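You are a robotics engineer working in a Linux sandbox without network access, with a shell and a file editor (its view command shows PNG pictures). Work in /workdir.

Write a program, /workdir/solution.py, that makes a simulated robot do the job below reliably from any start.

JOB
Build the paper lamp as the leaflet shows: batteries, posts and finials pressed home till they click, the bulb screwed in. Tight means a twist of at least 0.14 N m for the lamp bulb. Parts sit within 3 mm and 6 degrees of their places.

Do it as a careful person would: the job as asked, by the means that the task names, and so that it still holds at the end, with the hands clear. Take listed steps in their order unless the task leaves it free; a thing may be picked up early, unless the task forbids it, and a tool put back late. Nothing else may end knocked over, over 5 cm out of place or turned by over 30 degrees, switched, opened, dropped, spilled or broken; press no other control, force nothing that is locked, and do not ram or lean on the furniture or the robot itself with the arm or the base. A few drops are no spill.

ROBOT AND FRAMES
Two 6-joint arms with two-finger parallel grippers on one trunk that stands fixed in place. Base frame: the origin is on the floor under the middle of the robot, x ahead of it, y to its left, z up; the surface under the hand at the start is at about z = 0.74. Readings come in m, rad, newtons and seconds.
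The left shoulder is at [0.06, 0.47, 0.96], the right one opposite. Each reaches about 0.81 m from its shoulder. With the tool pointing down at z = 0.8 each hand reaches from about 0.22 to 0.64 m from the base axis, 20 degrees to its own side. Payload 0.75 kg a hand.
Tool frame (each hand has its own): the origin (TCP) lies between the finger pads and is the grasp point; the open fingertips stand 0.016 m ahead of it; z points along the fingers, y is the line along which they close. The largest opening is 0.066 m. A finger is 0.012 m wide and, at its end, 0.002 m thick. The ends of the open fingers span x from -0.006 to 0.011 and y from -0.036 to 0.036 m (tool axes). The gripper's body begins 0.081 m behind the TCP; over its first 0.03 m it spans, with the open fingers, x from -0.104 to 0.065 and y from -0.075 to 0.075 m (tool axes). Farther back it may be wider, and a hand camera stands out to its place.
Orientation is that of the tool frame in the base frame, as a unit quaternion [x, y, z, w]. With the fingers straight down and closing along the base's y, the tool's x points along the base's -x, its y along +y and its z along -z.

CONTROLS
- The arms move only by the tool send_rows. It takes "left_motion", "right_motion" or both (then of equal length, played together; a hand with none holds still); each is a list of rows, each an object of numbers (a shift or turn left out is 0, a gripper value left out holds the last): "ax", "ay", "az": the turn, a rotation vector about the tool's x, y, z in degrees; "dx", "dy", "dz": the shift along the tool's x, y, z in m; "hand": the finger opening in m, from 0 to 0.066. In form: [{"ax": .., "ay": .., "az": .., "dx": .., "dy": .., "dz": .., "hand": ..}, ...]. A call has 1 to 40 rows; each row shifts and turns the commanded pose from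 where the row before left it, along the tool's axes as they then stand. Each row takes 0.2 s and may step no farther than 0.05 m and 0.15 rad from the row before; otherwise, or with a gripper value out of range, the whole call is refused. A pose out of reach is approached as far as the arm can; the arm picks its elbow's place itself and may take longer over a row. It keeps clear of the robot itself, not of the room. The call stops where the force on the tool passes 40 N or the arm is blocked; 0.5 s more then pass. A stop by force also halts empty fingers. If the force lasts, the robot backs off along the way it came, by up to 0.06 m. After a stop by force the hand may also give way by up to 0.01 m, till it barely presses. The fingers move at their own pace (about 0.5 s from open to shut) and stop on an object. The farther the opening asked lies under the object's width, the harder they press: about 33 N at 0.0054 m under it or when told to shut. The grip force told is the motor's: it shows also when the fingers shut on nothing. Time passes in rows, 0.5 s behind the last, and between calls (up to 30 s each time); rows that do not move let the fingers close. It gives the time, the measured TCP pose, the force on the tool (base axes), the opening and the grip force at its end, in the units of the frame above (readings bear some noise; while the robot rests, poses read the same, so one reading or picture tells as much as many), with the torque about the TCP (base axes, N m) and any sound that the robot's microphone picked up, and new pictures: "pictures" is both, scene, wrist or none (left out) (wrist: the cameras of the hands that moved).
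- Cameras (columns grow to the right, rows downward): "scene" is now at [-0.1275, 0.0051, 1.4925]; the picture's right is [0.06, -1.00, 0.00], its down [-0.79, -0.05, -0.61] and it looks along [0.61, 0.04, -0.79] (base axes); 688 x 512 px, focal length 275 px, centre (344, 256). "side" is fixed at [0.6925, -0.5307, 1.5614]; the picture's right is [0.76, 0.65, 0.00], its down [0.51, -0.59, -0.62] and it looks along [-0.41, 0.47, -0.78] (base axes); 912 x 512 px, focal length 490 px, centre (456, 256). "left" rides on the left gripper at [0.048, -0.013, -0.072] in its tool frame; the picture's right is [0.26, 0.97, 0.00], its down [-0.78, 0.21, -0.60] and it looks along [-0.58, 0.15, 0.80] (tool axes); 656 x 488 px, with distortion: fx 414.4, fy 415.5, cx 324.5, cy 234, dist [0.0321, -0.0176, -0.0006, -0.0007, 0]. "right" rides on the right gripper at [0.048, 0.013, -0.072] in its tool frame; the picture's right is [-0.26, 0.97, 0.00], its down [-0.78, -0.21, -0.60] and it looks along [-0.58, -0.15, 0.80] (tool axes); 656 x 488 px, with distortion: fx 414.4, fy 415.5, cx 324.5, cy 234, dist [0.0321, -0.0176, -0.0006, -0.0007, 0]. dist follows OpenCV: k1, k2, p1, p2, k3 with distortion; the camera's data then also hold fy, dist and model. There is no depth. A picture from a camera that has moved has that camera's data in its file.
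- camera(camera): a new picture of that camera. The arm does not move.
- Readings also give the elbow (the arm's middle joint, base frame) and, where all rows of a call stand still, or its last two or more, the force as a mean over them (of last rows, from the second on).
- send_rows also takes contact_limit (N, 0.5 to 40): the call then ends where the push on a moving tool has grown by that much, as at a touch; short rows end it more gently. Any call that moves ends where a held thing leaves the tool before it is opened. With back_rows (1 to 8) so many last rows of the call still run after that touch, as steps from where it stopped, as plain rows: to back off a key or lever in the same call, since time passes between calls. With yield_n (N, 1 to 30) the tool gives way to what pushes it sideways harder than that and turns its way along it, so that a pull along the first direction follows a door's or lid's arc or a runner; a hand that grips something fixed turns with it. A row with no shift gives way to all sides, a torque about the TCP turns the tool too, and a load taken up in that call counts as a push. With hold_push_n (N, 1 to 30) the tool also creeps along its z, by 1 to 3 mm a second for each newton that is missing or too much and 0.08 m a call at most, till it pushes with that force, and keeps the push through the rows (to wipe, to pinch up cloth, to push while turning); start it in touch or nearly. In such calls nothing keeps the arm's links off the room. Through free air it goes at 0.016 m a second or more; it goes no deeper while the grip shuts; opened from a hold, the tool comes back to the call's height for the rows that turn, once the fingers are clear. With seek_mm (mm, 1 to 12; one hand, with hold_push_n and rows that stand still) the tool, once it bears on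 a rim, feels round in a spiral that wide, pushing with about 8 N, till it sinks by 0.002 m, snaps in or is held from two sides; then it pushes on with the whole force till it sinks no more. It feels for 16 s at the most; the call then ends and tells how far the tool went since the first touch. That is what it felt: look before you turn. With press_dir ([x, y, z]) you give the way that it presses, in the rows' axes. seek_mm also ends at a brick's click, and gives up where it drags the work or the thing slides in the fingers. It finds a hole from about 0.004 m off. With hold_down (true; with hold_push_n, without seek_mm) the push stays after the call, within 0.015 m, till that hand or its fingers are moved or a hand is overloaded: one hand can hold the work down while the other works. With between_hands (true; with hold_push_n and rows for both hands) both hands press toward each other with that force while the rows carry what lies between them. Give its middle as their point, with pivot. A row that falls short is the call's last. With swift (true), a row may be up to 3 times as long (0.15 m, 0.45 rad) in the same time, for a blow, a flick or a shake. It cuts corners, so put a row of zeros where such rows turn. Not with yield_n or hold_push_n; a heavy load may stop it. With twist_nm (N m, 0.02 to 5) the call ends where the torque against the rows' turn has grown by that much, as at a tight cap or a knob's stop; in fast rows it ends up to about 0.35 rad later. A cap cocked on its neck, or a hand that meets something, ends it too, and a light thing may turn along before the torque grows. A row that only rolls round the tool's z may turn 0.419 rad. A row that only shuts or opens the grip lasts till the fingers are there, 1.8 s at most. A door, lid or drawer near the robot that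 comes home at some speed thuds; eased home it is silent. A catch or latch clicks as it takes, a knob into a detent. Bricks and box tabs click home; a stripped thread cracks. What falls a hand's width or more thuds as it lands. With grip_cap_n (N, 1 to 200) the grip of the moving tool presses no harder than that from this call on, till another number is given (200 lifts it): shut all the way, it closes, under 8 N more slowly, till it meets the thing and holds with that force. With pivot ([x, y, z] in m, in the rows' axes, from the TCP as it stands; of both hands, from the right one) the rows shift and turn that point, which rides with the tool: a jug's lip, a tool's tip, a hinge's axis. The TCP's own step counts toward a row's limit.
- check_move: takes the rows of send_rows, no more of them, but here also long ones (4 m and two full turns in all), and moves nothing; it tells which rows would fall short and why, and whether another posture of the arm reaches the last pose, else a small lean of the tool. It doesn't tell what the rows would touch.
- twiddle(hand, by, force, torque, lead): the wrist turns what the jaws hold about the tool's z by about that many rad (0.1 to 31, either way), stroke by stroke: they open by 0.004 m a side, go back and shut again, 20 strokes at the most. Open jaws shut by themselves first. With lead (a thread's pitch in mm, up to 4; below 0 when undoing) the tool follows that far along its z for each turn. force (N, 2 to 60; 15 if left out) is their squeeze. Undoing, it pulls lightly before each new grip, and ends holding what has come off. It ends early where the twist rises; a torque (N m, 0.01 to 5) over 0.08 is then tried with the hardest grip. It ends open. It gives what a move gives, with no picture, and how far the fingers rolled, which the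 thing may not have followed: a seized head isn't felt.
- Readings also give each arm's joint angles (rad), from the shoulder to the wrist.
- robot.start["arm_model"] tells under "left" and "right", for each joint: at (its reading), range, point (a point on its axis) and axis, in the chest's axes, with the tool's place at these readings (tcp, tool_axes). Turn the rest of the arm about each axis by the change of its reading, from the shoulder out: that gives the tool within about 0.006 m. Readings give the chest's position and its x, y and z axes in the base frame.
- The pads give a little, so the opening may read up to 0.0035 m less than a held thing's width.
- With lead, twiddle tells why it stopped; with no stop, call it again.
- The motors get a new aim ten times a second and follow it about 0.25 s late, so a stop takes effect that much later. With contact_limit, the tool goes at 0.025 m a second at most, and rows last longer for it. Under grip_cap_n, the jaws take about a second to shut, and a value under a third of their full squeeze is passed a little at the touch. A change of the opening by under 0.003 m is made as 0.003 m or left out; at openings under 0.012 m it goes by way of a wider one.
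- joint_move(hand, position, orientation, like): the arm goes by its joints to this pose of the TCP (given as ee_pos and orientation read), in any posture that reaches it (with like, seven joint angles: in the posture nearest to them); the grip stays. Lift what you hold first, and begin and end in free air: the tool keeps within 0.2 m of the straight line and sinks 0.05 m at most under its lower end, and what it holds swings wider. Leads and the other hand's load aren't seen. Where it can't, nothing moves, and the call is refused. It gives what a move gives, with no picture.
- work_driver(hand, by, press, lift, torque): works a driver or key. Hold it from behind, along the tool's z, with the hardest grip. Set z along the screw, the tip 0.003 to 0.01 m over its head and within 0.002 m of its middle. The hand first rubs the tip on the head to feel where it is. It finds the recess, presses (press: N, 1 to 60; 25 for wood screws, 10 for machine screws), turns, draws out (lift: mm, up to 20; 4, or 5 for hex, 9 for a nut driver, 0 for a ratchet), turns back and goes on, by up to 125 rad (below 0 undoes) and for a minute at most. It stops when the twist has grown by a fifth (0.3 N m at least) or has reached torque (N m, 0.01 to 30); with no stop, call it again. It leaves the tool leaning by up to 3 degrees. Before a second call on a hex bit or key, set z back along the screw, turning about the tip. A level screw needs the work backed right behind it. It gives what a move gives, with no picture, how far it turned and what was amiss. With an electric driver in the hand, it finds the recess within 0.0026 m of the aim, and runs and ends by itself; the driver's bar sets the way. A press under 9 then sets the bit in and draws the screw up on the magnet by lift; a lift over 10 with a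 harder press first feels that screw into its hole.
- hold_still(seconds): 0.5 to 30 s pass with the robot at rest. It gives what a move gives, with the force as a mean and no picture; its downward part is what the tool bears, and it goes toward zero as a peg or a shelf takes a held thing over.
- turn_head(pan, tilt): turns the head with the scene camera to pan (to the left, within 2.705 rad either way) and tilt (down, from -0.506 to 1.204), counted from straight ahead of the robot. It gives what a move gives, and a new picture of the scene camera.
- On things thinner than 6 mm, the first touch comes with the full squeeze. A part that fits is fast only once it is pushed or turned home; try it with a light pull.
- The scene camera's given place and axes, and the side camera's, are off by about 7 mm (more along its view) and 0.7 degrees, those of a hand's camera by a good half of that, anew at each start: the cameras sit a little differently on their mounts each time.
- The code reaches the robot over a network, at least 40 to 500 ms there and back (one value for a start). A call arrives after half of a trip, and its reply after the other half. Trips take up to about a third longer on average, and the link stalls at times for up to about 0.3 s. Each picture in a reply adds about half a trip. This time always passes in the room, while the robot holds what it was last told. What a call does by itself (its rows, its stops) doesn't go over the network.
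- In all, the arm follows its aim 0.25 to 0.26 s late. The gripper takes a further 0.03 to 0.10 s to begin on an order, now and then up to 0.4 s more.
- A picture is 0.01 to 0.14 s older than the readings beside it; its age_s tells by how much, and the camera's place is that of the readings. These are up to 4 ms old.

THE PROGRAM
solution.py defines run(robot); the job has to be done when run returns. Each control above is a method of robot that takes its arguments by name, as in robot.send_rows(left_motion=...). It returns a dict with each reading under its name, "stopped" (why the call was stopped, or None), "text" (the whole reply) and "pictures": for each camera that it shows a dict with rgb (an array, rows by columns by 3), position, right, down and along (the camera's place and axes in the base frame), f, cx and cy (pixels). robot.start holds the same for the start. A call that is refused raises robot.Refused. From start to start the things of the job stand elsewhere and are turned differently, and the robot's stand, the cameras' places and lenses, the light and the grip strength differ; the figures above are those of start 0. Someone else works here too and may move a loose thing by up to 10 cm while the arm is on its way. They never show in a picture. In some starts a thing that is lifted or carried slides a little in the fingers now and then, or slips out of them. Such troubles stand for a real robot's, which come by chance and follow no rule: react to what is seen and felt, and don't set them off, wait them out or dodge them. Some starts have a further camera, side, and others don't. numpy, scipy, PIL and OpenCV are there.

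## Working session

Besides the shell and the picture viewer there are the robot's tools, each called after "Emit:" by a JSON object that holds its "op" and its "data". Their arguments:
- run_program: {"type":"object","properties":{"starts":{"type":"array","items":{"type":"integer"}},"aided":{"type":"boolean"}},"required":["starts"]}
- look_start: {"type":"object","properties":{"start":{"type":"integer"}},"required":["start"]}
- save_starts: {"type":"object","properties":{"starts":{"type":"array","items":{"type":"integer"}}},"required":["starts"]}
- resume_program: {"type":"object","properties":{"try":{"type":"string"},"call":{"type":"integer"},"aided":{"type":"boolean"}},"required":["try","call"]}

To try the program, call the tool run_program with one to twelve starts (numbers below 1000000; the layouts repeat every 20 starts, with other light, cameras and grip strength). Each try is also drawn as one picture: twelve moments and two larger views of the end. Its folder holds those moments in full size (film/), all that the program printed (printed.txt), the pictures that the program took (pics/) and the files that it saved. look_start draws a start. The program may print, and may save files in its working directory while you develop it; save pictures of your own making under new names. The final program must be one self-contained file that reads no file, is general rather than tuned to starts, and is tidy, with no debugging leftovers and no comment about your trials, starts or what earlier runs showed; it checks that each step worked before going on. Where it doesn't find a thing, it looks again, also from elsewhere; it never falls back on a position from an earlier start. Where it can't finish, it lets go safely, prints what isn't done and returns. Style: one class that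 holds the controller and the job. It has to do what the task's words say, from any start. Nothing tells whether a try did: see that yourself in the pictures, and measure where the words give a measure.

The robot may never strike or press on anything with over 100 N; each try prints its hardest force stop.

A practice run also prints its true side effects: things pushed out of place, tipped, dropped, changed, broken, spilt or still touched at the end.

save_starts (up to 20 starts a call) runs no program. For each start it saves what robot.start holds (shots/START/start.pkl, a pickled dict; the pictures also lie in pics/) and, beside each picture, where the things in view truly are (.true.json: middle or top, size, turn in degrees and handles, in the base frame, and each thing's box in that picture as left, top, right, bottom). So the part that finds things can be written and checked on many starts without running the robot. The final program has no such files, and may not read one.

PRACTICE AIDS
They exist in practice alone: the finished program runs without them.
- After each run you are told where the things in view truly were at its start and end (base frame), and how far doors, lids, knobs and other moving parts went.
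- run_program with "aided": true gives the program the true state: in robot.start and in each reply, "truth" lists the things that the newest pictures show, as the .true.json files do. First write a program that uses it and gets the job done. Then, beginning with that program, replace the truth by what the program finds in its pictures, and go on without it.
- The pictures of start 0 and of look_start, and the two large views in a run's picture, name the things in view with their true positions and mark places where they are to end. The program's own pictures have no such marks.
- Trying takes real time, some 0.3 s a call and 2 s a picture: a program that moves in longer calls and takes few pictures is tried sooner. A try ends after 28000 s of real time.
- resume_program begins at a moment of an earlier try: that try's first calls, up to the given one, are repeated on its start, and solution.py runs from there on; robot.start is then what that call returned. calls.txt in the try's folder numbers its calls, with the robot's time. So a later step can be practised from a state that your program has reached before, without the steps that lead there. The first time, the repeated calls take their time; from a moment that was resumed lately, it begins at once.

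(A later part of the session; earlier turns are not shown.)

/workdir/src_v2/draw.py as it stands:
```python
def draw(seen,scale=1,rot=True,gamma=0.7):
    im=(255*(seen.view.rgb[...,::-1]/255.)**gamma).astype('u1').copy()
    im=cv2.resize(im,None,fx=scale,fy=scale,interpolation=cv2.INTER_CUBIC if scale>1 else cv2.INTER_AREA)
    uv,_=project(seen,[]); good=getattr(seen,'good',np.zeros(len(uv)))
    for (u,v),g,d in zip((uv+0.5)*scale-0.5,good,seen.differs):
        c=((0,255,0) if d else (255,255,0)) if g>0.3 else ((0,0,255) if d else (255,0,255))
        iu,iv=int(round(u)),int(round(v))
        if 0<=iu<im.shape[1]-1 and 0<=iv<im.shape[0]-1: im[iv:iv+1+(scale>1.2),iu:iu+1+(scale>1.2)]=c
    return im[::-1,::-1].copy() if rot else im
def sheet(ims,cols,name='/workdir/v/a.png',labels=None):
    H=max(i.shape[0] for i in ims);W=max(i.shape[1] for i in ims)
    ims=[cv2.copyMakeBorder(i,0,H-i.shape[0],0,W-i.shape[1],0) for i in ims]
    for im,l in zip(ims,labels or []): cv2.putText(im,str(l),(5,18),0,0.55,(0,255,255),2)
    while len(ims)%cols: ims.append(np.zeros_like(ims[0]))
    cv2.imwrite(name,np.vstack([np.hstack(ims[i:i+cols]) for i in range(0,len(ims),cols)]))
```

```bash
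cd /workdir && ls && wc -l src/*.py && cat build.sh && cp -r src src_v3 && cat src/kin.py
```

```text
ba.pkl
build.sh
lag.pkl
pics
runs
shots
solution.py
src
src_v1
src_v2
start0
tools
v
   627 src/core.py
    70 src/dev.py
    15 src/draw.py
    18 src/exp1.py
    31 src/exp10.py
    17 src/exp11.py
    36 src/exp2.py
    26 src/exp3.py
   128 src/exp4.py
    19 src/exp5.py
    82 src/exp6.py
    26 src/exp7.py
    14 src/exp8.py
    17 src/exp9.py
    60 src/explib.py
     1 src/full.py
   651 src/job.py
   180 src/kin.py
    50 src/kin0.py
   206 src/model.py
    38 src/model0.py
    24 src/shapes0.py
    12 src/t1.py
   345 src/vision.py
   325 src/vision0.py
    57 src/ways.py
  3075 total
#!/bin/bash
# build.sh exp -> solution.py with dev harness
cd /workdir/src; cat kin.py vision.py model.py ways.py core.py $( [ -f job.py ] && echo job.py ) draw.py dev.py $(for f in "$@"; do echo $f.py; done) > ../solution.py; python3 -c "import ast;ast.parse(open('../solution.py').read())"
"""Builds the paper lamp with two arms.

A solid model of the kit and the grippers is fitted to the edges in the hand cameras' pictures. One Kalman
filter draws from these fits both the places of the parts and the errors of the arms' own readings.
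"""
from contextlib import suppress
from functools import partial
from itertools import product
from types import SimpleNamespace as Record

import cv2
import numpy as np
from scipy.spatial.transform import Rotation

# ---------------------------------------------------------------- poses

UP = np.array([0.0, 0.0, 1.0])


def rx(angle):
    c, s = np.cos(angle), np.sin(angle)
    return np.array([[1, 0, 0], [0, c, -s], [0, s, c]])


def ry(angle):
    c, s = np.cos(angle), np.sin(angle)
    return np.array([[c, 0, s], [0, 1, 0], [-s, 0, c]])


def rz(angle):
    c, s = np.cos(angle), np.sin(angle)
    return np.array([[c, -s, 0], [s, c, 0], [0, 0, 1]])


def skew(v):
    return np.array([[0, -v[2], v[1]], [v[2], 0, -v[0]], [-v[1], v[0], 0]])


def expm(vector):
    return cv2.Rodrigues(np.array(vector, float))[0]


def logm(R):
    return Rotation.from_matrix(R).as_rotvec()


def pose(R=np.eye(3), at=(0, 0, 0)):
    T = np.eye(4)
    T[:3, :3], T[:3, 3] = R, at
    return T


def shift(x, y, z):
    return pose(at=(x, y, z))


def inverse(T):
    return pose(T[:3, :3].T, -T[:3, :3].T @ T[:3, 3])


def apply(T, points):
    return np.asarray(points) @ T[:3, :3].T + T[:3, 3]


def nudge(step):
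    return pose(expm(step[3:]), step[:3])


def offset(A, B):
    """The shift and turn that lead from pose A to pose B, in the axes of A."""
    D = inverse(A) @ B
    return np.r_[D[:3, 3], logm(D[:3, :3])]


def adjoint(D):
    """Turns a small step of the frame D into the same motion of the frame that D is given in."""
    A = np.zeros((6, 6))
    A[:3, :3] = A[3:, 3:] = D[:3, :3]
    A[:3, 3:] = skew(D[:3, 3]) @ D[:3, :3]
    return A


def variances(*sigmas):
    return np.diag(np.hstack(sigmas) ** 2)


# ---------------------------------------------------------------- the arms

SIDE = {'left': -1.0, 'right': 1.0}
UPPER_ARM, ELBOW_OFFSET, FOREARM, HAND = np.hypot(0.3, 0.06), np.arctan2(0.06, 0.3), 0.3, 0.1997
LOWEST = np.array([-3.0, -1.7, 0.4, -2.95, 0.2, -2.99])
HIGHEST = np.array([3.0, 1.19, 2.42, 2.95, 2.14, 2.99])
OPEN = 0.066

# The masses of upper arm, forearm and hand that each joint bears.
BORNE = np.array([1.0, 0.9, 0.9]) * (np.arange(6)[:, None] < [2, 3, 6])
# Each joint's stiffness (N m/rad). Its sag and its friction (rad), without load and for each N m of it.
STIFFNESS = np.array([100.0, 170.0, 220.0, 18.0, 55.0, 13.0])
SAG = np.array([[0, 4.5, 0, 0, 1.5, 0], [0, 2.6, 1.5, 9, 8, 0]]) / 1000
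FRICTION = np.array([[2.6, 8.5, 6.5, 2.8, 3.5, 1.5], [0, 1.55, 0, 0, 0, 0]]) / 1000
WORTH_TURNING_BACK = np.array([0.6, 1, 1.5, 2, 2, 3]) / 1000


def chain(side, q):
    """The tool's pose, and a point and the axis of each joint, seen from the shoulder."""
    waist = rz(side * q[0])
    upper = waist @ ry(q[1])
    fore = upper @ ry(q[2])
    roll = fore @ rz(side * q[3])
    tool = roll @ ry(q[4]) @ rz(side * q[5])
    elbow = upper @ [0.06, 0, 0.3]
    wrist = elbow + FOREARM * fore[:, 2]
    points = np.array([np.zeros(3), np.zeros(3), elbow, wrist, wrist, wrist])
    axes = np.array([side * UP, waist[:, 1], waist[:, 1], side * fore[:, 2], roll[:, 1], side * tool[:, 2]])
    return pose(tool, wrist + HAND * tool[:, 2]), points, axes


def forward(side, q):
    return chain(side, q)[0]


def jacobian(side, q):
    T, points, axes = chain(side, q)
    return np.vstack([np.cross(axes, T[:3, 3] - points).T, axes.T])


def backward(side, T):
    """The joint angles for a pose of the tool, elbow up; a stretched arm if the pose is too far."""
    wrist = T[:3, 3] - HAND * T[:3, 2]
    azimuth, radius = np.arctan2(wrist[1], wrist[0]), np.hypot(wrist[0], wrist[1])
    bend = np.arccos(np.clip((wrist @ wrist - UPPER_ARM ** 2 - FOREARM ** 2) / (2 * UPPER_ARM * FOREARM), -1, 1))
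    slope = np.arctan2(radius, wrist[2]) - np.arctan2(FOREARM * np.sin(bend), UPPER_ARM + FOREARM * np.cos(bend))
    M = (rz(azimuth) @ ry(slope + bend)).T @ T[:3, :3]
    return np.array([side * azimuth, slope - ELBOW_OFFSET, bend + ELBOW_OFFSET, side * np.arctan2(M[1, 2], M[0, 2]),
                     np.arccos(np.clip(M[2, 2], -1, 1)), side * np.arctan2(M[2, 1], -M[2, 0])])


def weight_torques(side, q):
    """What the arm weighs on each of its joints."""
    T, points, axes = chain(side, q)
    middles = np.array([(points[1] + points[2]) / 2, (points[2] + points[3]) / 2, points[3] + 0.08 * T[:3, 2]])
    moments = BORNE @ middles - BORNE.sum(1)[:, None] * points
    return 9.81 * (axes[:, 1] * moments[:, 0] - axes[:, 0] * moments[:, 1])


def lags(side, q):
    """How far the aim has to lie from each joint to turn it backward, and forward, against weight and friction."""
    weight = weight_torques(side, q)
    return np.outer((-1, 1), FRICTION[0] + FRICTION[1] * np.abs(weight)) - SAG[0] - SAG[1] * weight


def slack(q):
    """How far the joints are from the ends of their useful range."""
    return min((q - LOWEST).min(), (HIGHEST - q).min())


def tool_axes(heading, lean):
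    """Fingers that close level and lean from straight down toward the heading, with the camera below them."""
    return rz(heading) @ ry(np.pi - lean)


def upright(T):
    """The pose, tipped by the least turn that sets its z axis straight up."""
    axis = np.cross(T[:3, 2], UP)
    size = max(np.linalg.norm(axis), 1e-9)
    return pose(expm(axis / size * np.arctan2(size, T[2, 2])) @ T[:3, :3], T[:3, 3])


def rows_between(side, a, b):
    """Rows for the robot that carry its aim from one set of joint angles to another."""
    for count in range(1, 100):
        poses = [forward(side, q) for q in np.linspace(a, b, count + 1)]
        steps = np.array([offset(A, B) for A, B in zip(poses, poses[1:])])
        if np.linalg.norm(steps[:, :3], axis=1).max() < 0.0495 and np.linalg.norm(steps[:, 3:], axis=1).max() < 0.148:
            break
    return [as_row(step) for step in steps]


def as_row(step):
    return dict(zip(('dx', 'dy', 'dz', 'ax', 'ay', 'az'), map(float, np.r_[step[:3], np.degrees(step[3:])])))
```

```bash
cd /workdir && sed -n 1,420p src/core.py
```

```text
# ---------------------------------------------------------------- the controller and the job

TABLE_HEIGHT = 0.749
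ROOT, ZERO, FLEX, WOBBLE = slice(0, 6), slice(6, 12), slice(12, 15), slice(15, 21)
WOBBLE_SIGMAS = np.array([0.0005] * 3 + [0.002] * 3)
FIT_FLOOR = np.array([0.0001] * 3 + [0.0007] * 3)
SURVEY = [(-0.03, 0.05, 0.33, 0.7, 1.0), (0, 0, 0.25, 1.5, 0.9), (0, 0, 0.25, 0.0, 0.8), (-0.15, 0, 0.28, 0.4, 1.3),
          (-0.15, 0.25, 0.33, 0.0, 1.45), (-0.02, 0.25, 0.3, -0.5, 1.1), (-0.02, 0.33, 0.3, 1.0, 1.1)]
MEETING_PLACES = [(x, y, z) for x in (-0.16, -0.08) for y in (-0.06, 0.04) for z in (0.08, 0.16, 0.24)]
PARKED = np.array([0.75, -0.45, 1.75, 0.0, 1.65, 0.4])
REST_FORCE, BASE_WEIGHT = 2.5, 6.0


def camera_pose(picture):
    u, _, vt = np.linalg.svd(np.array([picture['right'], picture['down'], picture['along']]).T)
    return pose(u @ vt, picture['position'])


def bore_agrees(view, T):
    """1 if the end of a finial at T that faces the camera is open or shut as it should be, -1 if not, 0 if none faces it."""
    seen = inverse(placed(view.camera)) @ T
    eye = inverse(seen)[:3, 3] - FINIAL.heart
    if abs(eye[2]) < 0.3 * np.linalg.norm(eye):
        return 0
    circle, end = np.c_[np.cos(ALL_WAYS), np.sin(ALL_WAYS), 0 * ALL_WAYS], UP * 0.0212 * (eye[2] > 0)
    middle, rim = (np.median(sample(view.tone, pixels(view, apply(seen, end + r * circle)))[:, 2]) for r in (0.002, 0.0053))
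    return 1 if (rim - middle > 0.45) == (eye[2] < 0) else -1


class LampBuilder:
    def __init__(self, robot):
        self.robot = robot
        self.rng = np.random.default_rng(0)
        self.covariance = np.zeros((0, 0))
        self.frames = []
        self.stand = shift(-0.5, 0, -TABLE_HEIGHT)
        self.arms = self.left, self.right = [self.make_arm(name) for name in SIDE]
        self.fixtures = [node(model=GROUND), node(model=HOLDERS)]
        self.parts = []
        self.base = None
        self.clicked = False
        self.setbacks = 0
        self.berth = 0.018
        self.take_readings(robot.start)

    # ------------------------------------------------------------ what is known, and how well

    def enlist(self, covariance):
        """Makes room in the filter for further unknowns and tells where they are."""
        slot = len(self.covariance) + np.arange(len(covariance))
        self.covariance = np.pad(self.covariance, (0, len(slot)))
        self.covariance[np.ix_(slot, slot)] = covariance
        return slot

    def doubt(self, frame, covariance):
        """Forgets how well the place of a frame was known."""
        if frame.slot is None:
            frame.slot = self.enlist(covariance)
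            self.frames.append(frame)
        self.covariance[frame.slot] = self.covariance[:, frame.slot] = 0
        self.covariance[np.ix_(frame.slot, frame.slot)] = covariance + 1e-10 * np.eye(6)

    def loosen(self, frame, covariance):
        """Allows for a frame having moved a little."""
        self.covariance[np.ix_(frame.slot, frame.slot)] += covariance

    def make_arm(self, name):
        start, side = self.robot.start, SIDE[name]
        build = start['arm_model'][name]
        shoulder = shift(*np.add(start['chest position'], build['point'][1]))
        read = pose(Rotation.from_quat(start[name + '_orientation']).as_matrix(), start[name + '_ee_pos'])
        read[:3, :3] = forward(side, np.delete(build['at'], 2))[:3, :3]
        mount = inverse(read) @ camera_pose(start['pictures'][name])
        tool = node(model=GRIPPER)
        arm = Record(name=name, side=side, shoulder=shoulder, mount=mount, tool=tool, camera=node(mount.copy(), tool),
                     fingers=[node(parent=tool, model=one) for one in FINGERS], errors=np.zeros(21), held=None, course=[],
                     joints=np.delete(build['at'], 2), aim=np.delete(build['at'], 2), anchored=False, width=OPEN,
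                     learnt=np.zeros((2, 6)), jaws=None, stuck=0)
        arm.slot = self.enlist(variances([0.014, 0.014, 0.005], [0.008, 0.008, 0.012], [0.018, 0.01, 0.01, 0.04, 0.025, 0.03],
                                         [0.003, 0.01, 0.01], WOBBLE_SIGMAS))
        self.doubt(arm.camera, variances([0.0035] * 3, [0.006] * 3))
        return arm

    def root(self, arm):
        return self.stand @ arm.shoulder @ nudge(arm.errors[ROOT])

    def joint_errors(self, arm, q):
        return arm.errors[ZERO] + np.r_[0, 0, arm.errors[FLEX] * weight_torques(arm.side, q)[2:5], 0]

    def tool_at(self, arm, q):
        """Where the tool truly is when the joints read so."""
        return self.root(arm) @ forward(arm.side, q + self.joint_errors(arm, q)) @ nudge(arm.errors[WOBBLE])

    def joints_for(self, arm, T):
        """What the joints read when the tool truly is there."""
        true = backward(arm.side, inverse(self.root(arm)) @ T @ inverse(nudge(arm.errors[WOBBLE])))
        read = true - self.joint_errors(arm, true - arm.errors[ZERO])
        return read if true[2] > ELBOW_OFFSET + 0.05 else np.r_[read[:2], 0, read[3:]]

    def set_joints(self, arm, q):
        """Takes a new reading of the joints; what was learnt of the tool's small local error fades with the way."""
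        kept = np.exp(-np.abs(q - arm.joints).max() / 0.5 - 0.02)
        slot = arm.slot[WOBBLE]
        arm.errors[WOBBLE] *= kept
        self.covariance[slot] *= kept
        self.covariance[:, slot] *= kept
        self.covariance[slot, slot] += (1 - kept ** 2) * WOBBLE_SIGMAS ** 2
        arm.joints = q
        arm.tool.T = self.tool_at(arm, q)

    def listen(self, reply):
        for line in reply.get('text', '').splitlines():
            for sound in line.partition('heard:')[2].replace(',', ' ').split():
                self.clicked = 'snap' in sound or 'click' in sound or (self.clicked and 'pop' not in sound)

    def take_readings(self, reply):
        self.listen(reply)
        for arm in self.arms:
            q = np.delete(reply[arm.name + '_joint angles'], 2)
            miss = reply[arm.name + '_ee_pos'] - (arm.shoulder @ forward(arm.side, q))[:3, 3]
            J = jacobian(arm.side, q)[:3]
            self.set_joints(arm, q + J.T @ np.linalg.solve(J @ J.T + 0.003 * np.eye(3), miss))
            arm.width = reply[arm.name + '_grip_width']
            for side, one in zip((-1, 1), arm.fingers):
                one.T = shift(0, side * arm.width / 2, 0)

    def sensitivity(self, free):
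        """How a step of each of these frames follows from the filter's unknowns."""
        G = np.zeros((6 * len(free), len(self.covariance)))
        for k, frame in enumerate(free):
            rows = G[6 * k:6 * k + 6]
            arm = next((arm for arm in self.arms if arm.tool is frame), None)
            if arm is None:
                rows[:, frame.slot] = np.eye(6)
                continue
            q = arm.joints + self.joint_errors(arm, arm.joints)
            T = forward(arm.side, q)
            J = adjoint(pose(T[:3, :3].T)) @ jacobian(arm.side, q)
            rows[:, arm.slot] = np.c_[adjoint(inverse(T)), J, (J * weight_torques(arm.side, q))[:, 2:5], np.eye(6)]
        return G

    def uncertainty(self, free):
        G = self.sensitivity(free)
        return G @ self.covariance @ G.T

    def absorb(self, free, start, posterior):
        """Takes a fit of the free frames, begun at these poses, into the filter."""
        G = self.sensitivity(free)
        prior, unit = G @ self.covariance @ G.T, np.eye(len(G))
        step = np.concatenate([offset(T, frame.T) for T, frame in zip(start, free)])
        information = np.linalg.inv(posterior) - np.linalg.inv(prior)
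        floor = np.linalg.inv(unit + information * np.tile(FIT_FLOOR, len(free)) ** 2)
        gain = self.covariance @ G.T @ np.linalg.inv(unit + floor @ information @ prior) @ floor
        change = gain @ np.linalg.solve(posterior, step)
        self.covariance -= gain @ information @ G @ self.covariance
        self.covariance = (self.covariance + self.covariance.T) / 2
        for T, frame in zip(start, free):
            frame.T = T
        for frame in self.frames:
            frame.T = frame.T @ nudge(change[frame.slot])
        for arm in self.arms:
            arm.errors += change[arm.slot]
            arm.tool.T = self.tool_at(arm, arm.joints)

    def holder(self, part):
        return next((arm for arm in self.arms if arm.held is part), None)

    def add_part(self, kind, T, covariance, loose=False):
        part = node(T, model=kind)
        vars(part).update(loose=loose, origin=T, astray=False, missed=0, clicked=False, pushes=0, done=False)
        self.doubt(part, covariance)
        self.parts.append(part)
        return part

    def resting_doubt(self, kind, T, across, turn):
        """The covariance of a part that rests on something level."""
        A = adjoint(inverse(T) @ pose(at=apply(T, kind.heart)))
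        return A @ variances(across, across, 0.001, 0.04, 0.04, turn) @ A.T

    def pad_doubt(self, part, slide, turn, across=0.0001, twist=0.002):
        """The covariance of a part that may have slid and turned between the pads."""
        A = adjoint(inverse(part.T) @ shift(*PAD))
        return A @ variances(slide, across, slide, twist, turn, twist) @ A.T

    # ------------------------------------------------------------ seeing

    def bodies(self):
        return self.fixtures + self.parts + [body for arm in self.arms for body in (arm.tool, *arm.fingers)]

    def snap(self, arm):
        reply = self.robot.camera(camera=arm.name)
        self.listen(reply)
        picture = reply['pictures'][arm.name]
        self.set_joints(arm, backward(arm.side, inverse(arm.shoulder) @ camera_pose(picture) @ inverse(arm.mount)))
        view = make_view(picture, arm.camera)
        view.arm = arm
        return view

    def scene(self, view, traced=(), without=None):
        return view, [body for body in self.bodies() if body is not view.arm.tool and body is not without], traced

    def refit(self, scenes, free, sought=(), least=0.4, reaches=(6, 4, 2.5)):
        """Fits the free frames to the scenes, and keeps the fit if the pictures bear it out.

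        Each of sought is a frame that may be far off, with the bodies by which it is found."""
        start, covariance = [frame.T.copy() for frame in free], self.uncertainty(free)
        for frame, marks in sought:
            sights = [edges(view, shown, [body for body in shown if marks(body)]) for view, shown, _ in scenes]
            search(sights, [frame], self.uncertainty([frame]), self.rng)
        result = fit(scenes, free, start, covariance, reaches)
        steady = self.fixtures + [part for part in self.parts if not part.loose]
        result.good = max(support(result)[0], support(result, steady)[0]) > least
        if result.good:
            self.absorb(free, start, result.covariance)
        else:
            for T, frame in zip(start, free):
                frame.T = T
        return result

    def register(self, views, focus=()):
        """Improves the places of the hands and the parts by these views; those in focus may be far off.

        A loose part that fails to show twice running has been moved."""
        landmarks = self.fixtures + [part for part in self.parts if not self.holder(part) and not among(part, focus)]
        sought = [(view.arm.tool, lambda body: among(body, landmarks)) for view in views
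                  if np.diag(self.uncertainty([view.arm.tool]))[3:].max() > 0.006 ** 2]
        sought += [(part, lambda body, part=part: body is part) for part in focus]
        scenes = [self.scene(view, self.fixtures + self.parts + self.other(view.arm).fingers) for view in views]
        result = self.refit(scenes, [arm.tool for arm in self.arms] + [view.camera for view in views] + self.parts, sought)
        for part in self.parts:
            share, amount = support(result, [part])
            if result.good and amount > 12 and part.loose and not self.holder(part):
                part.missed = part.missed + 1 if share < 0.12 else 0
                part.astray = part.astray or part.missed > 1
        return result

    def pin_down(self, arms, part, rivals, nearly):
        """Fits a part to new pictures, and tries rival poses while that is poorly borne out.

        A rival is the share that makes it needless, the pose and its doubt. One that wins is known nearly."""
        views = [self.snap(arm) for arm in arms]
        result = self.register(views, [part])
        scenes = [self.scene(view, [body for body in self.parts if rides_on(body, part)]) for view in views]
        for enough, T, doubt in rivals:
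            share, amount = support(result, [part])
            if share > enough:
                break
            kept, part.T = part.T, T
            search([edges(*scene) for scene in scenes], [part], doubt, self.rng)
            better, more = support(fit(scenes, [part], [T], doubt), [part])
            self.note('rival', share, amount, better, more, (offset(kept, part.T) * 1e3).round(1))
            if better > max(share + 0.1, 0.45) and more > 0.6 * amount:
                self.note('JUMP')
                self.doubt(part, nearly)
                result = self.register(views, [part])
            else:
                part.T = kept
        return result

    def measure_mount(self, arm):
        """Finds how the camera sits on the hand from the outlines of the fingers at several openings."""
        scenes = []
        for width in (0.02, 0.04, OPEN):
            self.send(arm, [{'hand': width}])
            fingers = [node(one.T, arm.tool, one.model) for one in arm.fingers]
            scenes.append((self.snap(arm), fingers, fingers))
        for _ in range(4):
            result = self.refit(scenes, [arm.camera], [(arm.camera, lambda body: True)], 0.7, (10, 6, 4, 2.5))
            if result.good:
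                break
        return result

    def look(self, *arms, focus=()):
        return self.register([self.snap(arm) for arm in arms], focus)

    @staticmethod
    def borne_out(result, part, least, if_hidden=False):
        share, amount = support(result, [part])
        return result.good and (share > least if amount > 6 else if_hidden)

    def wanted(self):
        return [kind for kind, count in STOCK if sum(part.model is kind for part in self.parts) < count]

    def landing(self, eye, ray):
        """Where a line of sight passes just over the base, the mat or the table, and the height of that ground."""
        for ground, middle, half in ((BASE_TOP, self.base.T, (0.076, 0.076)), (0.0, shift(-0.07, 0, 0), (0.17, 0.41))):
            spot = eye + ray * (ground + 0.01 - eye[2]) / min(ray[2], -1e-6)
            if (np.abs(apply(inverse(middle), spot)[:2]) < half).all():
                return spot, ground
        return spot, TABLE_TOP

    def balance(self, view):
        """Sets the view's white balance by the mat. Gives a grid of pixels, and the model's material and body at each."""
        grid = np.stack(np.meshgrid(*(np.arange(1.0, n - 1, 3) for n in view.size)), -1)
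        bodies = self.scene(view)[1]
        _, material, _, owner = (a.reshape(*grid.shape[:2], -1)[..., 0] for a in cast(view, bodies, grid.reshape(-1, 2)))
        mat = material == MATERIAL['mat']
        view.balance = np.median(sample(view.tone, grid)[mat], 0) if mat.sum() > 300 else None
        return grid, material, owner

    def discover(self, view):
        """Seeks the missing parts in patches of their colour that the model does not explain."""
        C = placed(view.camera)
        for kind in self.wanted():
            grid, material, owner = self.balance(view)
            if view.balance is None:
                return
            on_base = (owner == len(self.fixtures)) & (material == MATERIAL['wood']) & (kind.colour != 'wood')
            mask = unlikeness(view, grid).argmin(-1) == MATERIAL[kind.colour]
            mask &= on_base | np.isin(material, (MATERIAL['mat'], MATERIAL['table']))
            mask = cv2.morphologyEx(mask.astype(np.uint8), cv2.MORPH_OPEN, np.ones((2, 2), np.uint8), anchor=(0, 0))
            _, _, stats, middles = cv2.connectedComponentsWithStats(mask)
            for area, middle in sorted(zip(stats[1:, 4], middles[1:] * 3 + 2.5), key=lambda patch: -patch[0])[:12]:
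                ray = C[:3, :3] @ np.r_[(middle - view.centre) / view.f, 1]
                spot, _ = self.landing(C[:3, 3], ray)
                size = area * (3 * (spot - C[:3, 3]) @ C[:3, 2] / view.f[0]) ** 2 / kind.area
                if -0.3 < spot[0] < 0.16 and -0.55 < spot[1] < 0.45 and 0.25 < size < 2.5 and among(kind, self.wanted()):
                    best = self.guesses(view, kind, ray)[0]
                    if best.share > 0.62:
                        self.add_part(kind, best.T, self.resting_doubt(kind, best.T, 0.0015, 0.05), loose=True)

    def guesses(self, view, kind, ray, without=None):
        """A part fitted to the picture in each way of resting on this line of sight, the best first."""
        bodies, eye, found = self.scene(view, without=without)[1], placed(view.camera)[:3, 3], []
        spot, ground = self.landing(eye, ray)
        spread = 0.45 * max(kind.radius - 0.055, 0)
        patch = surround(view, bodies, spot, kind.radius + 0.012 + spread)
        for R, height, turns in kind.rests:
            heart = eye + ray * (ground + height - eye[2]) / ray[2]

            def trial(x):
                return node(pose(rz(x[2]) @ R, heart + [x[0], x[1], 0]) @ shift(*-np.array(kind.heart)), model=kind)

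            def gain(x):
                return explains(patch, trial(x))[0]

            starts = [(0, 0, turn) for turn in turns]
            starts += [(*self.rng.normal(0, spread, 2), self.rng.choice(turns)) for _ in range(int(8000 * spread))]
            x = climb(gain, np.array(max(starts, key=gain), float), np.array([0.004, 0.004, 0.16 * (len(turns) > 1)]))
            for end_for_end in (0, np.pi) if turns is ALL_WAYS else (0,):
                guess = trial(x + [0, 0, end_for_end])
                covariance = self.resting_doubt(kind, guess.T, 0.003, 0.1) + 1e-9 * np.eye(6)
                share, _ = support(fit([(view, bodies + [guess], [guess])], [guess], [guess.T.copy()], covariance))
                gained, shown, whole = explains(patch, guess)
                merit = gained * (1 + share) * (1 + 0.15 * bore_agrees(view, guess.T) if kind is FINIAL else 1)
                found.append(Record(T=guess.T, merit=merit, share=share * (shown > 0.8 * whole and gained > 0.45 * shown)))
        found.sort(key=lambda guess: -guess.merit)
        self.note('guesses', kind.name, found[0].T[:3, 3], found[0].share > 0.62, *[f'{g.T[:3, 2].round(1)} {g.merit:.0f} {g.share:.2f}' for g in found[:3]])
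        return found

    def scan(self, arm):
        """Looks for the missing parts."""
        result = self.look(arm)
        if result.good:
            self.discover(result.sights[0].view)

    def reconsider(self, view, part):
        """Sees in a close picture whether a loose part rests another way round than was thought."""
        self.balance(view)
        if view.balance is None:
            return False
        kind, eye = part.model, placed(view.camera)[:3, 3]
        guesses = self.guesses(view, kind, apply(part.T, kind.heart) - eye, part)
        same = max([guess.merit for guess in guesses if guess.T[:3, 2] @ part.T[:3, 2] > 0.8], default=0)
        if guesses[0].share < 0.45 or guesses[0].merit < 1.02 * same:
            return False
        part.T = guesses[0].T
        self.doubt(part, self.resting_doubt(kind, part.T, 0.0015, 0.05))
        return True

    def note(self, *things):
        pass

    def note_play(self, *things):
        pass

    def fit_kit(self, picture):
        """The kit's pose in the robot's frame as the head camera's picture shows it, and how well that is borne out."""
        kit = node(shift(0.5, 0, TABLE_HEIGHT))
        view = make_view(picture, node(camera_pose(picture)))
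        layout = [node(T, kit, kind) for kind, T in [(GROUND, pose()), (HOLDERS, pose())] + LAYOUT]
        hands = [node(inverse(self.stand) @ placed(body), None, body.model) for body in self.bodies()[len(self.fixtures):]]
        seen = edges(view, layout, layout)
        pick = self.rng.choice(np.flatnonzero(seen.differs), 300)
        points = np.array([apply(layout[body].T, point) for body, point in zip(seen.body[pick], seen.local[pick])])
        places = np.stack(np.meshgrid(np.arange(0.3, 0.71, 0.012), np.arange(-0.25, 0.25, 0.012), TABLE_HEIGHT), -1).reshape(-1, 3)
        tone, trials = cv2.GaussianBlur(view.tone, (0, 0), 1.5), []
        for turn in np.arange(-0.45, 0.46, 0.05):
            uv = pixels(view, apply(inverse(view.camera.T), places[:, None] + points @ rz(turn).T))
            scores = contrast(tone, uv, seen, pick, 3).mean(1)
            trials.append((scores.max(), pose(rz(turn), places[scores.argmax()])))
        kit.T = max(trials, key=lambda trial: trial[0])[1]
        free, start = [kit, view.camera], [kit.T.copy(), view.camera.T.copy()]
        covariance = variances([0.02, 0.02, 0.005, 1e-4, 1e-4, 0.05], [0.005, 0.005, 0.008], [0.01] * 3)
        search([edges(view, layout + hands, layout)], free, covariance, self.rng)
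        share, _ = support(fit([(view, layout + hands, layout)], free, start, covariance, reaches=(3, 2.5, 2)))
        self.note('kit', kit.T[:3, 3], share)
        return kit.T, share

    def locate_kit(self):
        """Finds the kit with the head camera, and so the robot's place in the kit's frame."""
        fits = [self.fit_kit(self.robot.camera(camera='scene')['pictures']['scene'])]
        for pan, tilt in ((0.0, 1.0), (0.3, 0.85), (-0.3, 0.85)):
            if fits[-1][1] < 0.68:
                fits.append(self.fit_kit(self.robot.turn_head(pan=pan, tilt=tilt)['pictures']['scene']))
        kit, share = max(fits, key=lambda found: found[1])
        if share < 0.5:
            raise RuntimeError('the kit is not in sight')
        self.stand = inverse(kit)
        for kind, T in LAYOUT:
            self.add_part(kind, T.copy(), variances(kind.play))
        self.base = self.parts[0]
        for arm in self.arms:
            arm.tool.T = self.tool_at(arm, arm.joints)

    # ------------------------------------------------------------ moving

    def play(self, arm, path, width=None, rest=0, force=0.0, free=True):
```

```bash
cd /workdir && sed -n 420,640p src/core.py; cat src/ways.py
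```

```text
    def play(self, arm, path, width=None, rest=0, force=0.0, free=True):
        """Sends the arm through these joint readings, aiming past each by what weight and friction take.

        The force (one for all, or one for each step) is pressed straight down with. In free air a stop is a
        setback, and the miss of a slow move is learnt."""
        aim, reached, lag, way, rows = arm.aim, arm.joints, arm.aim - arm.joints, np.zeros(6), []
        arm.learnt *= np.exp(-2 * np.abs(path[-1] - reached).max())
        for q, push in zip(path, np.broadcast_to(force, len(path))):
            low, high = lags(arm.side, q) + arm.learnt
            load, step = -push * jacobian(arm.side, q)[2] / STIFFNESS, q - reached
            going = (np.abs(step) > WORTH_TURNING_BACK) | (step * way > 0)
            way, reached = np.where(going, np.sign(step), way), np.where(going, q, reached)
            lag = np.clip((low + high) / 2 + load if push else lag, low, high)
            lag = np.where(going, np.where(way > 0, high, low), lag)
            rows += rows_between(arm.side, aim, reached + lag + load)
            aim = reached + lag + load
        rows += [{} for _ in range(rest)]
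        if width is not None:
            rows[0]['hand'] = float(width)
        arm.aim = aim
        self.note_play(arm, path, free)
        reply = self.send(arm, rows)
        if free and reply['stopped']:
            raise RuntimeError(f'the {arm.name} arm was stopped')
        if free and rest:
            arm.learnt = np.clip(arm.learnt + 0.3 * (reached - arm.joints) * [way < 0, way > 0], -0.006, 0.006)
        return reply

    def send(self, arm, rows, **options):
        for first in range(0, len(rows), 40):
            try:
                reply = self.robot.send_rows(**{arm.name + '_motion': rows[first:first + 40]}, pictures='none', **options)
            except self.robot.Refused:
                arm.aim, arm.anchored = arm.joints, False
                raise
            self.take_readings(reply)
            short = 'out of reach' in reply['text']
            if short or reply['stopped'] or 'is now the measured one' in reply['text']:
                arm.aim, arm.anchored = arm.joints, False
                self.berth += 0.005 * ("robot's body" in reply['text'])
                if short:
                    raise RuntimeError(f'the {arm.name} arm fell short')
                break
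        return reply

    def anchor(self, arm):
        """Sets the robot's aim outright, so that the rows, which only tell steps, go on from a known pose."""
        T = arm.shoulder @ forward(arm.side, arm.aim)
        with suppress(self.robot.Refused):
            self.take_readings(self.robot.joint_move(
                hand=arm.name, position=T[:3, 3].tolist(), orientation=Rotation.from_matrix(T[:3, :3]).as_quat().tolist(),
                like=np.insert(arm.aim, 2, 0).tolist()))
            arm.anchored = True

    def relax(self, arm, force=0.0):
        """Takes all push off the arm but this downward force, so that it doesn't creep."""
        aim, load = arm.aim, -force * jacobian(arm.side, arm.joints)[2] / STIFFNESS
        arm.aim = arm.joints + lags(arm.side, arm.joints).mean(0) + load
        self.send(arm, rows_between(arm.side, aim, arm.aim))

    def line(self, arm, start, goal, step=0.01):
        """Joint readings along a straight way of the tool."""
        turn, way = offset(start, goal)[3:], goal[:3, 3] - start[:3, 3]
        count = int(max(np.linalg.norm(way), 0.12 * np.linalg.norm(turn)) / step + 1)
        path = np.array([self.joints_for(arm, pose(start[:3, :3] @ expm(turn * t), start[:3, 3] + way * t))
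                         for t in np.linspace(0, 1, count + 1)])
        if min(map(slack, path[1:])) < -0.04 or np.abs(np.diff(path, axis=0)).max() > 0.6:
            raise RuntimeError('a straight way is out of reach')
        return path[1:]

    def glide(self, arm, *goals, step=0.01, **options):
        return self.play(arm, np.vstack([self.line(arm, *leg, step) for leg in zip((arm.tool.T, *goals), goals)]), **options)

    def settle(self, arm, goal):
        """Moves the tool till its pads are near enough to their goal."""
        for tolerance in (0.0012, 0.0015, 0.002):
            self.glide(arm, goal, rest=1)
            if np.linalg.norm((apply(goal, PAD) - apply(arm.tool.T, PAD)) * [1, 1, 0.8]) < tolerance:
                break

    def surroundings(self, arm, without=(), other_arm=True):
        other = self.other(arm)
        things = [(placed(body), body.model.boxes) for body in self.fixtures + self.parts
                  if not among(body, without) and body is not arm.held and (other_arm or body is not other.held)]
        things.append((LEAFLET, [box(0.02, 0, 0.18, 0.04, 0.5, 0.4)]))
        things.append((self.root(arm) @ inverse(arm.shoulder) @ shift(self.berth, 0, self.berth), [PLATFORM]))
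        if other_arm:
            for T, q in [(other.tool.T, other.joints)] + [(T, self.joints_for(other, T)) for T in other.course]:
                things += hand_boxes(T, other.width)
                things += [(pose(at=middle), [box(0, 0, 0, 0.1, 0.1, 0.1, 0.05)]) for middle in self.forearm(other, q)]
        return obstacles(things)

    def other(self, arm):
        return self.left if arm is self.right else self.right

    def forearm(self, arm, q):
        points = apply(self.root(arm), chain(arm.side, q + arm.errors[ZERO])[1])
        return np.linspace(points[2], points[3], 7)

    def skin(self, arm, width=None):
        """Spheres on the fingers and on what they hold, in the tool's frame."""
        spheres = [fingers_skin(arm.width if width is None else width)]
        if arm.held is not None:
            spheres.append(moved(arm.held.T, shell(arm.held.model.boxes, 0.012)))
        return np.vstack(spheres)

    def clearance(self, arm, q, things, skin, T=None):
        T = self.tool_at(arm, q) if T is None else T
        return min(gap(moved(T, skin), things), gap(moved(T, GRIPPER_SKIN), things),
                   gap(np.c_[self.forearm(arm, q), np.full(7, 0.04)], things))

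    def route(self, arm, goal, things, skin):
        """Joint readings that lead clear of things to the goal, closer together where the way is narrow."""
        start = arm.joints
        ends = [(self.tool_at(arm, q)[:3, 3], self.clearance(arm, q, things, skin)) for q in (start, goal)]

        def leg(a, b, margin):
            span = max(np.linalg.norm(jacobian(arm.side, q)[:3] @ (b - a)) + 0.12 * np.abs(b - a)[3:].sum() for q in (a, b))
            span = max(span, 0.33 * np.linalg.norm(offset(forward(arm.side, a), forward(arm.side, b))[3:]), 1e-6)
            path, t, room = [], 0.0, self.clearance(arm, a, things, skin)
            while t < 1:
                t = min(t + np.clip(0.9 * room, 0.006, 0.045) / span, 1.0)
                path.append(a + t * (b - a))
                T = self.tool_at(arm, path[-1])
                room = self.clearance(arm, path[-1], things, skin, T)
                if room < min(margin, *(0.8 * least - 0.001 + 0.1 * np.linalg.norm(T[:3, 3] - at) for at, least in ends)):
                    return None
            return path

        def raised(q, height):
            T = shift(0, 0, height) @ self.tool_at(arm, q)
            inward = (self.root(arm)[:3, 3] - T[:3, 3]) * [1, 1, 0]
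            options = (self.joints_for(arm, shift(*(k * inward)) @ T) for k in (0, 0.03, 0.07, 0.12, 0.2))
            return next((via for via in options if slack(via) > 0), q)

        def follow(corners, margin):
            path = []
            for a, b in zip(corners, corners[1:]):
                steps = leg(a, b, margin)
                if steps is None:
                    return None
                path += steps + steps[-1:]
            return path[:-1]

        def detours(margin):
            yield [start, goal]
            for height in (0.03, 0.06, 0.1, 0.15, 0.2):
                a, b = raised(start, height), raised(goal, height)
                yield from ([start, b, goal], [start, a, goal], [start, a, b, goal])
            trees = [[start]], [[goal]]
            for turn in range(160):
                tree, facing = trees[turn % 2], trees[1 - turn % 2]
                way = tree[int(len(tree) * self.rng.random() ** 0.5)]
                via = raised(way[-1], self.rng.uniform(0, 0.06))
                via = via + self.rng.uniform(0, 0.6) * (PARKED - via) + self.rng.normal(0, 0.3 * self.rng.random(), 6)
                if slack(via) > 0 and leg(way[-1], via, margin):
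                    tree.append(way + [via])
                    rest = min(facing, key=lambda other: np.abs(other[-1] - via)[:3].sum())
                    if leg(via, rest[-1], margin):
                        yield (tree[-1] + rest[::-1])[::-1 if turn % 2 else 1]

        paths = (follow(corners, margin) for margin in (0.025, 0.01) for corners in detours(margin))
        return next((path for path in paths if path is not None), None)

    def travel(self, arm, goal, width=None):
        """Takes the arm through free air to these joint readings, with the other arm out of the way if need be."""
        skin = self.skin(arm) if width is None else np.vstack([self.skin(arm), self.skin(arm, width)])
        things, other = self.surroundings(arm), self.other(arm)
        movable = not other.course and np.abs(other.joints - PARKED).max() > 0.1 and goal is not PARKED
        blocked = movable and self.clearance(arm, goal, things, skin) < min(
            0.012, self.clearance(arm, goal, self.surroundings(arm, other_arm=False), skin) - 1e-6)
        path = None if blocked else self.route(arm, goal, things, skin)
        if path is None and movable:
            self.travel(other, PARKED)
            path = self.route(arm, goal, self.surroundings(arm), skin)
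        if path is None:
            raise RuntimeError('no free way for the arm')
        self.play(arm, path, width)
        if not arm.anchored:
            self.anchor(arm)

    def vantage(self, arm, points, distance, liking, without=()):
        """Joint readings from which the arm's camera sees these points, in the direction that is liked best."""
        target, options = np.mean(points, 0), []
        wrist, shoulder = apply(inverse(arm.camera.T), (0, 0, -HAND)), self.root(arm)[:3, 3]
        for heading, pitch, roll, farther in self.rng.uniform((-np.pi, 0.05, -np.pi, 0), (np.pi, 1.55, np.pi, 1), (6000, 4)):
            axes = rz(heading) @ ry(np.pi / 2 + pitch) @ rz(roll)
            eye = target - distance * (1 + farther ** 2) * axes[:, 2]
            if np.linalg.norm(eye + axes @ wrist - shoulder) < UPPER_ARM + FOREARM - 0.008:
                options.append((liking(axes[:, 2]) - 0.6 * farther ** 2, pose(axes, eye) @ inverse(arm.camera.T)))
            if len(options) == 700:
                break
        options = [(merit, T, self.joints_for(arm, T)) for merit, T in options]
        options = [(merit - 0.06 * np.abs(q - arm.joints).sum(), T, q) for merit, T, q in options if slack(q) > 0.06]
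        things, skin, best = self.surroundings(arm, other_arm=bool(self.other(arm).course)), self.skin(arm, OPEN), None
        bodies = [body for body in self.bodies() if not rides_on(body, arm.tool) and not among(body, without)]
        for merit, T, q in sorted(options, key=lambda option: -option[0]):
            if best is not None and merit < best[0]:
                break
            if self.clearance(arm, q, things, skin) > 0.025:
                view = Record(camera=node(T @ arm.camera.T), f=np.full(2, 400.0), centre=np.full(2, 240.0), size=np.full(2, 480))
                ahead = apply(inverse(view.camera.T), points)
                merit -= 3 * np.mean(cast(view, bodies, pixels(view, ahead))[0] < ahead[:, 2] - 0.004)
                if best is None or merit > best[0]:
                    best = merit, q
        if best is None:
            raise RuntimeError('no place to look from')
        return best[1]


# ---------------------------------------------------------------- how the parts are handled

PAD = np.array([0.003, 0.0, 0.011])
BACK = 0.04
TENTHS = np.arange(24) / 10


def grips(spots, leans, headings=(0.0,), rolls=(0.0,)):
    """Poses of the tool on a part, each with its merit. A spot is (x, y, z, how deep in the jaws, merit)."""
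    return [(merit - min(2 * abs(roll), 1.2), pose(R, (x, y, z) - R @ [PAD[0], 0, depth])) for x, y, z, depth, merit in spots
            for heading in headings for lean in leans for roll in rolls
            for R in (tool_axes(heading, lean) @ rz(roll), tool_axes(heading, lean) @ rz(roll + np.pi))]


def handling(kind, turns, seats, entry, **traits):
    """Tells how a part is gripped and put in.

    It looks the same in so many turns about its axis. It is free of its holder at lift above its rest. It enters
    the lamp at entry above its seat, and is clear of it from hover. Pressed with push, it clicks. It may be let go
    at one of slides above its seat where the hand has no room lower down. It may be laid down in the first lays of
    its rests; with none it goes from hand to hand."""
    vars(kind).update(
        dict(twist=0.012, squeeze=200, push=0, lift=0.03, hover=entry, span=0.0, lays=1, askew=0.15, slides=(0,)),
        **traits, entry=entry, ways=np.array([pose(rz(2 * np.pi * k / turns)) for k in range(turns)]),
        seats=[seat if np.ndim(seat) == 2 else shift(*seat) for seat in seats])


handling(BATTERY, 24, [(x, y, 0.01) for x, y in WELLS], 0.02, width=0.0136, opening=0.024, push=14, askew=0.3,
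         grips=grips([(0, 0, 0.04, 0.0115, 0)], TENTHS[5:12])
         + grips([(0, 0, z, 0.0115, 0) for z in (0.009, 0.025, 0.041)], TENTHS[12::2])
         + grips([(0, 0, z, 0.0135, -1) for z in (0.005, 0.045)], TENTHS[9:23:2])
         + grips([(0, 0, 0.025, 0.0115, -1.5)], [np.pi / 2], rolls=[np.pi / 2]))
handling(BULB, 24, [(0, 0, 0.0306)], 0.0145, width=0.04, opening=0.052, squeeze=20, askew=0.55, twist=0.04,
         grips=grips([(0, 0, 0.049, 0.009, 0)], TENTHS[5:12])
         + grips([(0, 0, 0.049, 0.009, 0)], TENTHS[2::3], rolls=(-0.6, -0.3, 0, 0.3, 0.6)))
handling(POST, 4, [(x, y, 0.014) for x, y in CORNERS[[1, 0, 3, 2]] * PITCH], 0.016, width=0.02, opening=0.034, push=12, lift=0.035,
         grips=grips([(0, 0, z, 0.007, -15 * (z - 0.05)) for z in (0.05, 0.07, 0.09, 0.11, 0.13)], TENTHS[8:17]), lays=0)
handling(PANEL, 2, [pose(rz(turn)) @ shift(0, PITCH, BASE_TOP) for turn in (-np.pi / 2, 0, np.pi, np.pi / 2)], 0.135,
         width=0.005, opening=0.02, hover=0.159, lift=0.035, span=0.054, lays=0, slides=(0, 0.011, 0.022),
         grips=grips([(x, 0, 0.127, 0.011, -25 * abs(x)) for x in (0, 0.015, 0.034, -0.015, -0.028, -0.04)], TENTHS[2:14]))
handling(FRAME, 4, [(0, 0, 0.1652)], 0.024, width=0.0306, opening=0.046, span=0.06, lays=0,
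         grips=grips([(0, y, 0.006, depth, merit) for y in (-0.0607, 0.0607) for depth, merit in ((0.007, 0), (0.012, -1))], TENTHS[5:11]))
handling(FINIAL, 24, [(x, y, 0.1772) for x, y in CORNERS * PITCH], 0.012, width=0.0176, opening=0.03, push=12, lays=2,
         grips=grips([(0, 0, 0.0115, 0.01, 0)], np.r_[TENTHS[2:11], TENTHS[11::2]]))
handling(ROOF, 4, [(0, 0, 0.1694)], 0.008, width=0.0175, opening=0.034, span=0.044,
         grips=grips([(0, 0, 0.0325, 0.0115, 0)], TENTHS[3:11], ALL_WAYS[:6]))
handling(BASE, 24, [], 0.0, width=0.026, opening=0.04, lift=0.0, grips=grips([(0, 0, 0.039, 0.011, 0)], TENTHS[5:11]))
FAR_PANEL_GRIPS = grips([(0.034, 0, 0.127, 0.011, 0), (0, 0, 0.143, 0.011, -0.08)], [1.0]) + grips([(0, 0, 0.149, 0.011, -0.16)], [1.2])
BULB_TURNING_GRIPS = BULB.grips[:14]
BATTERY_BY_ITS_ENDS = Record(width=0.05, opening=0.062, squeeze=20)


def jaws_for(kind, grip):
    """What tells the width of the part, the opening for it and the squeeze in this grip."""
    return BATTERY_BY_ITS_ENDS if kind is BATTERY and abs(grip[2, 1]) > 0.9 else kind
```

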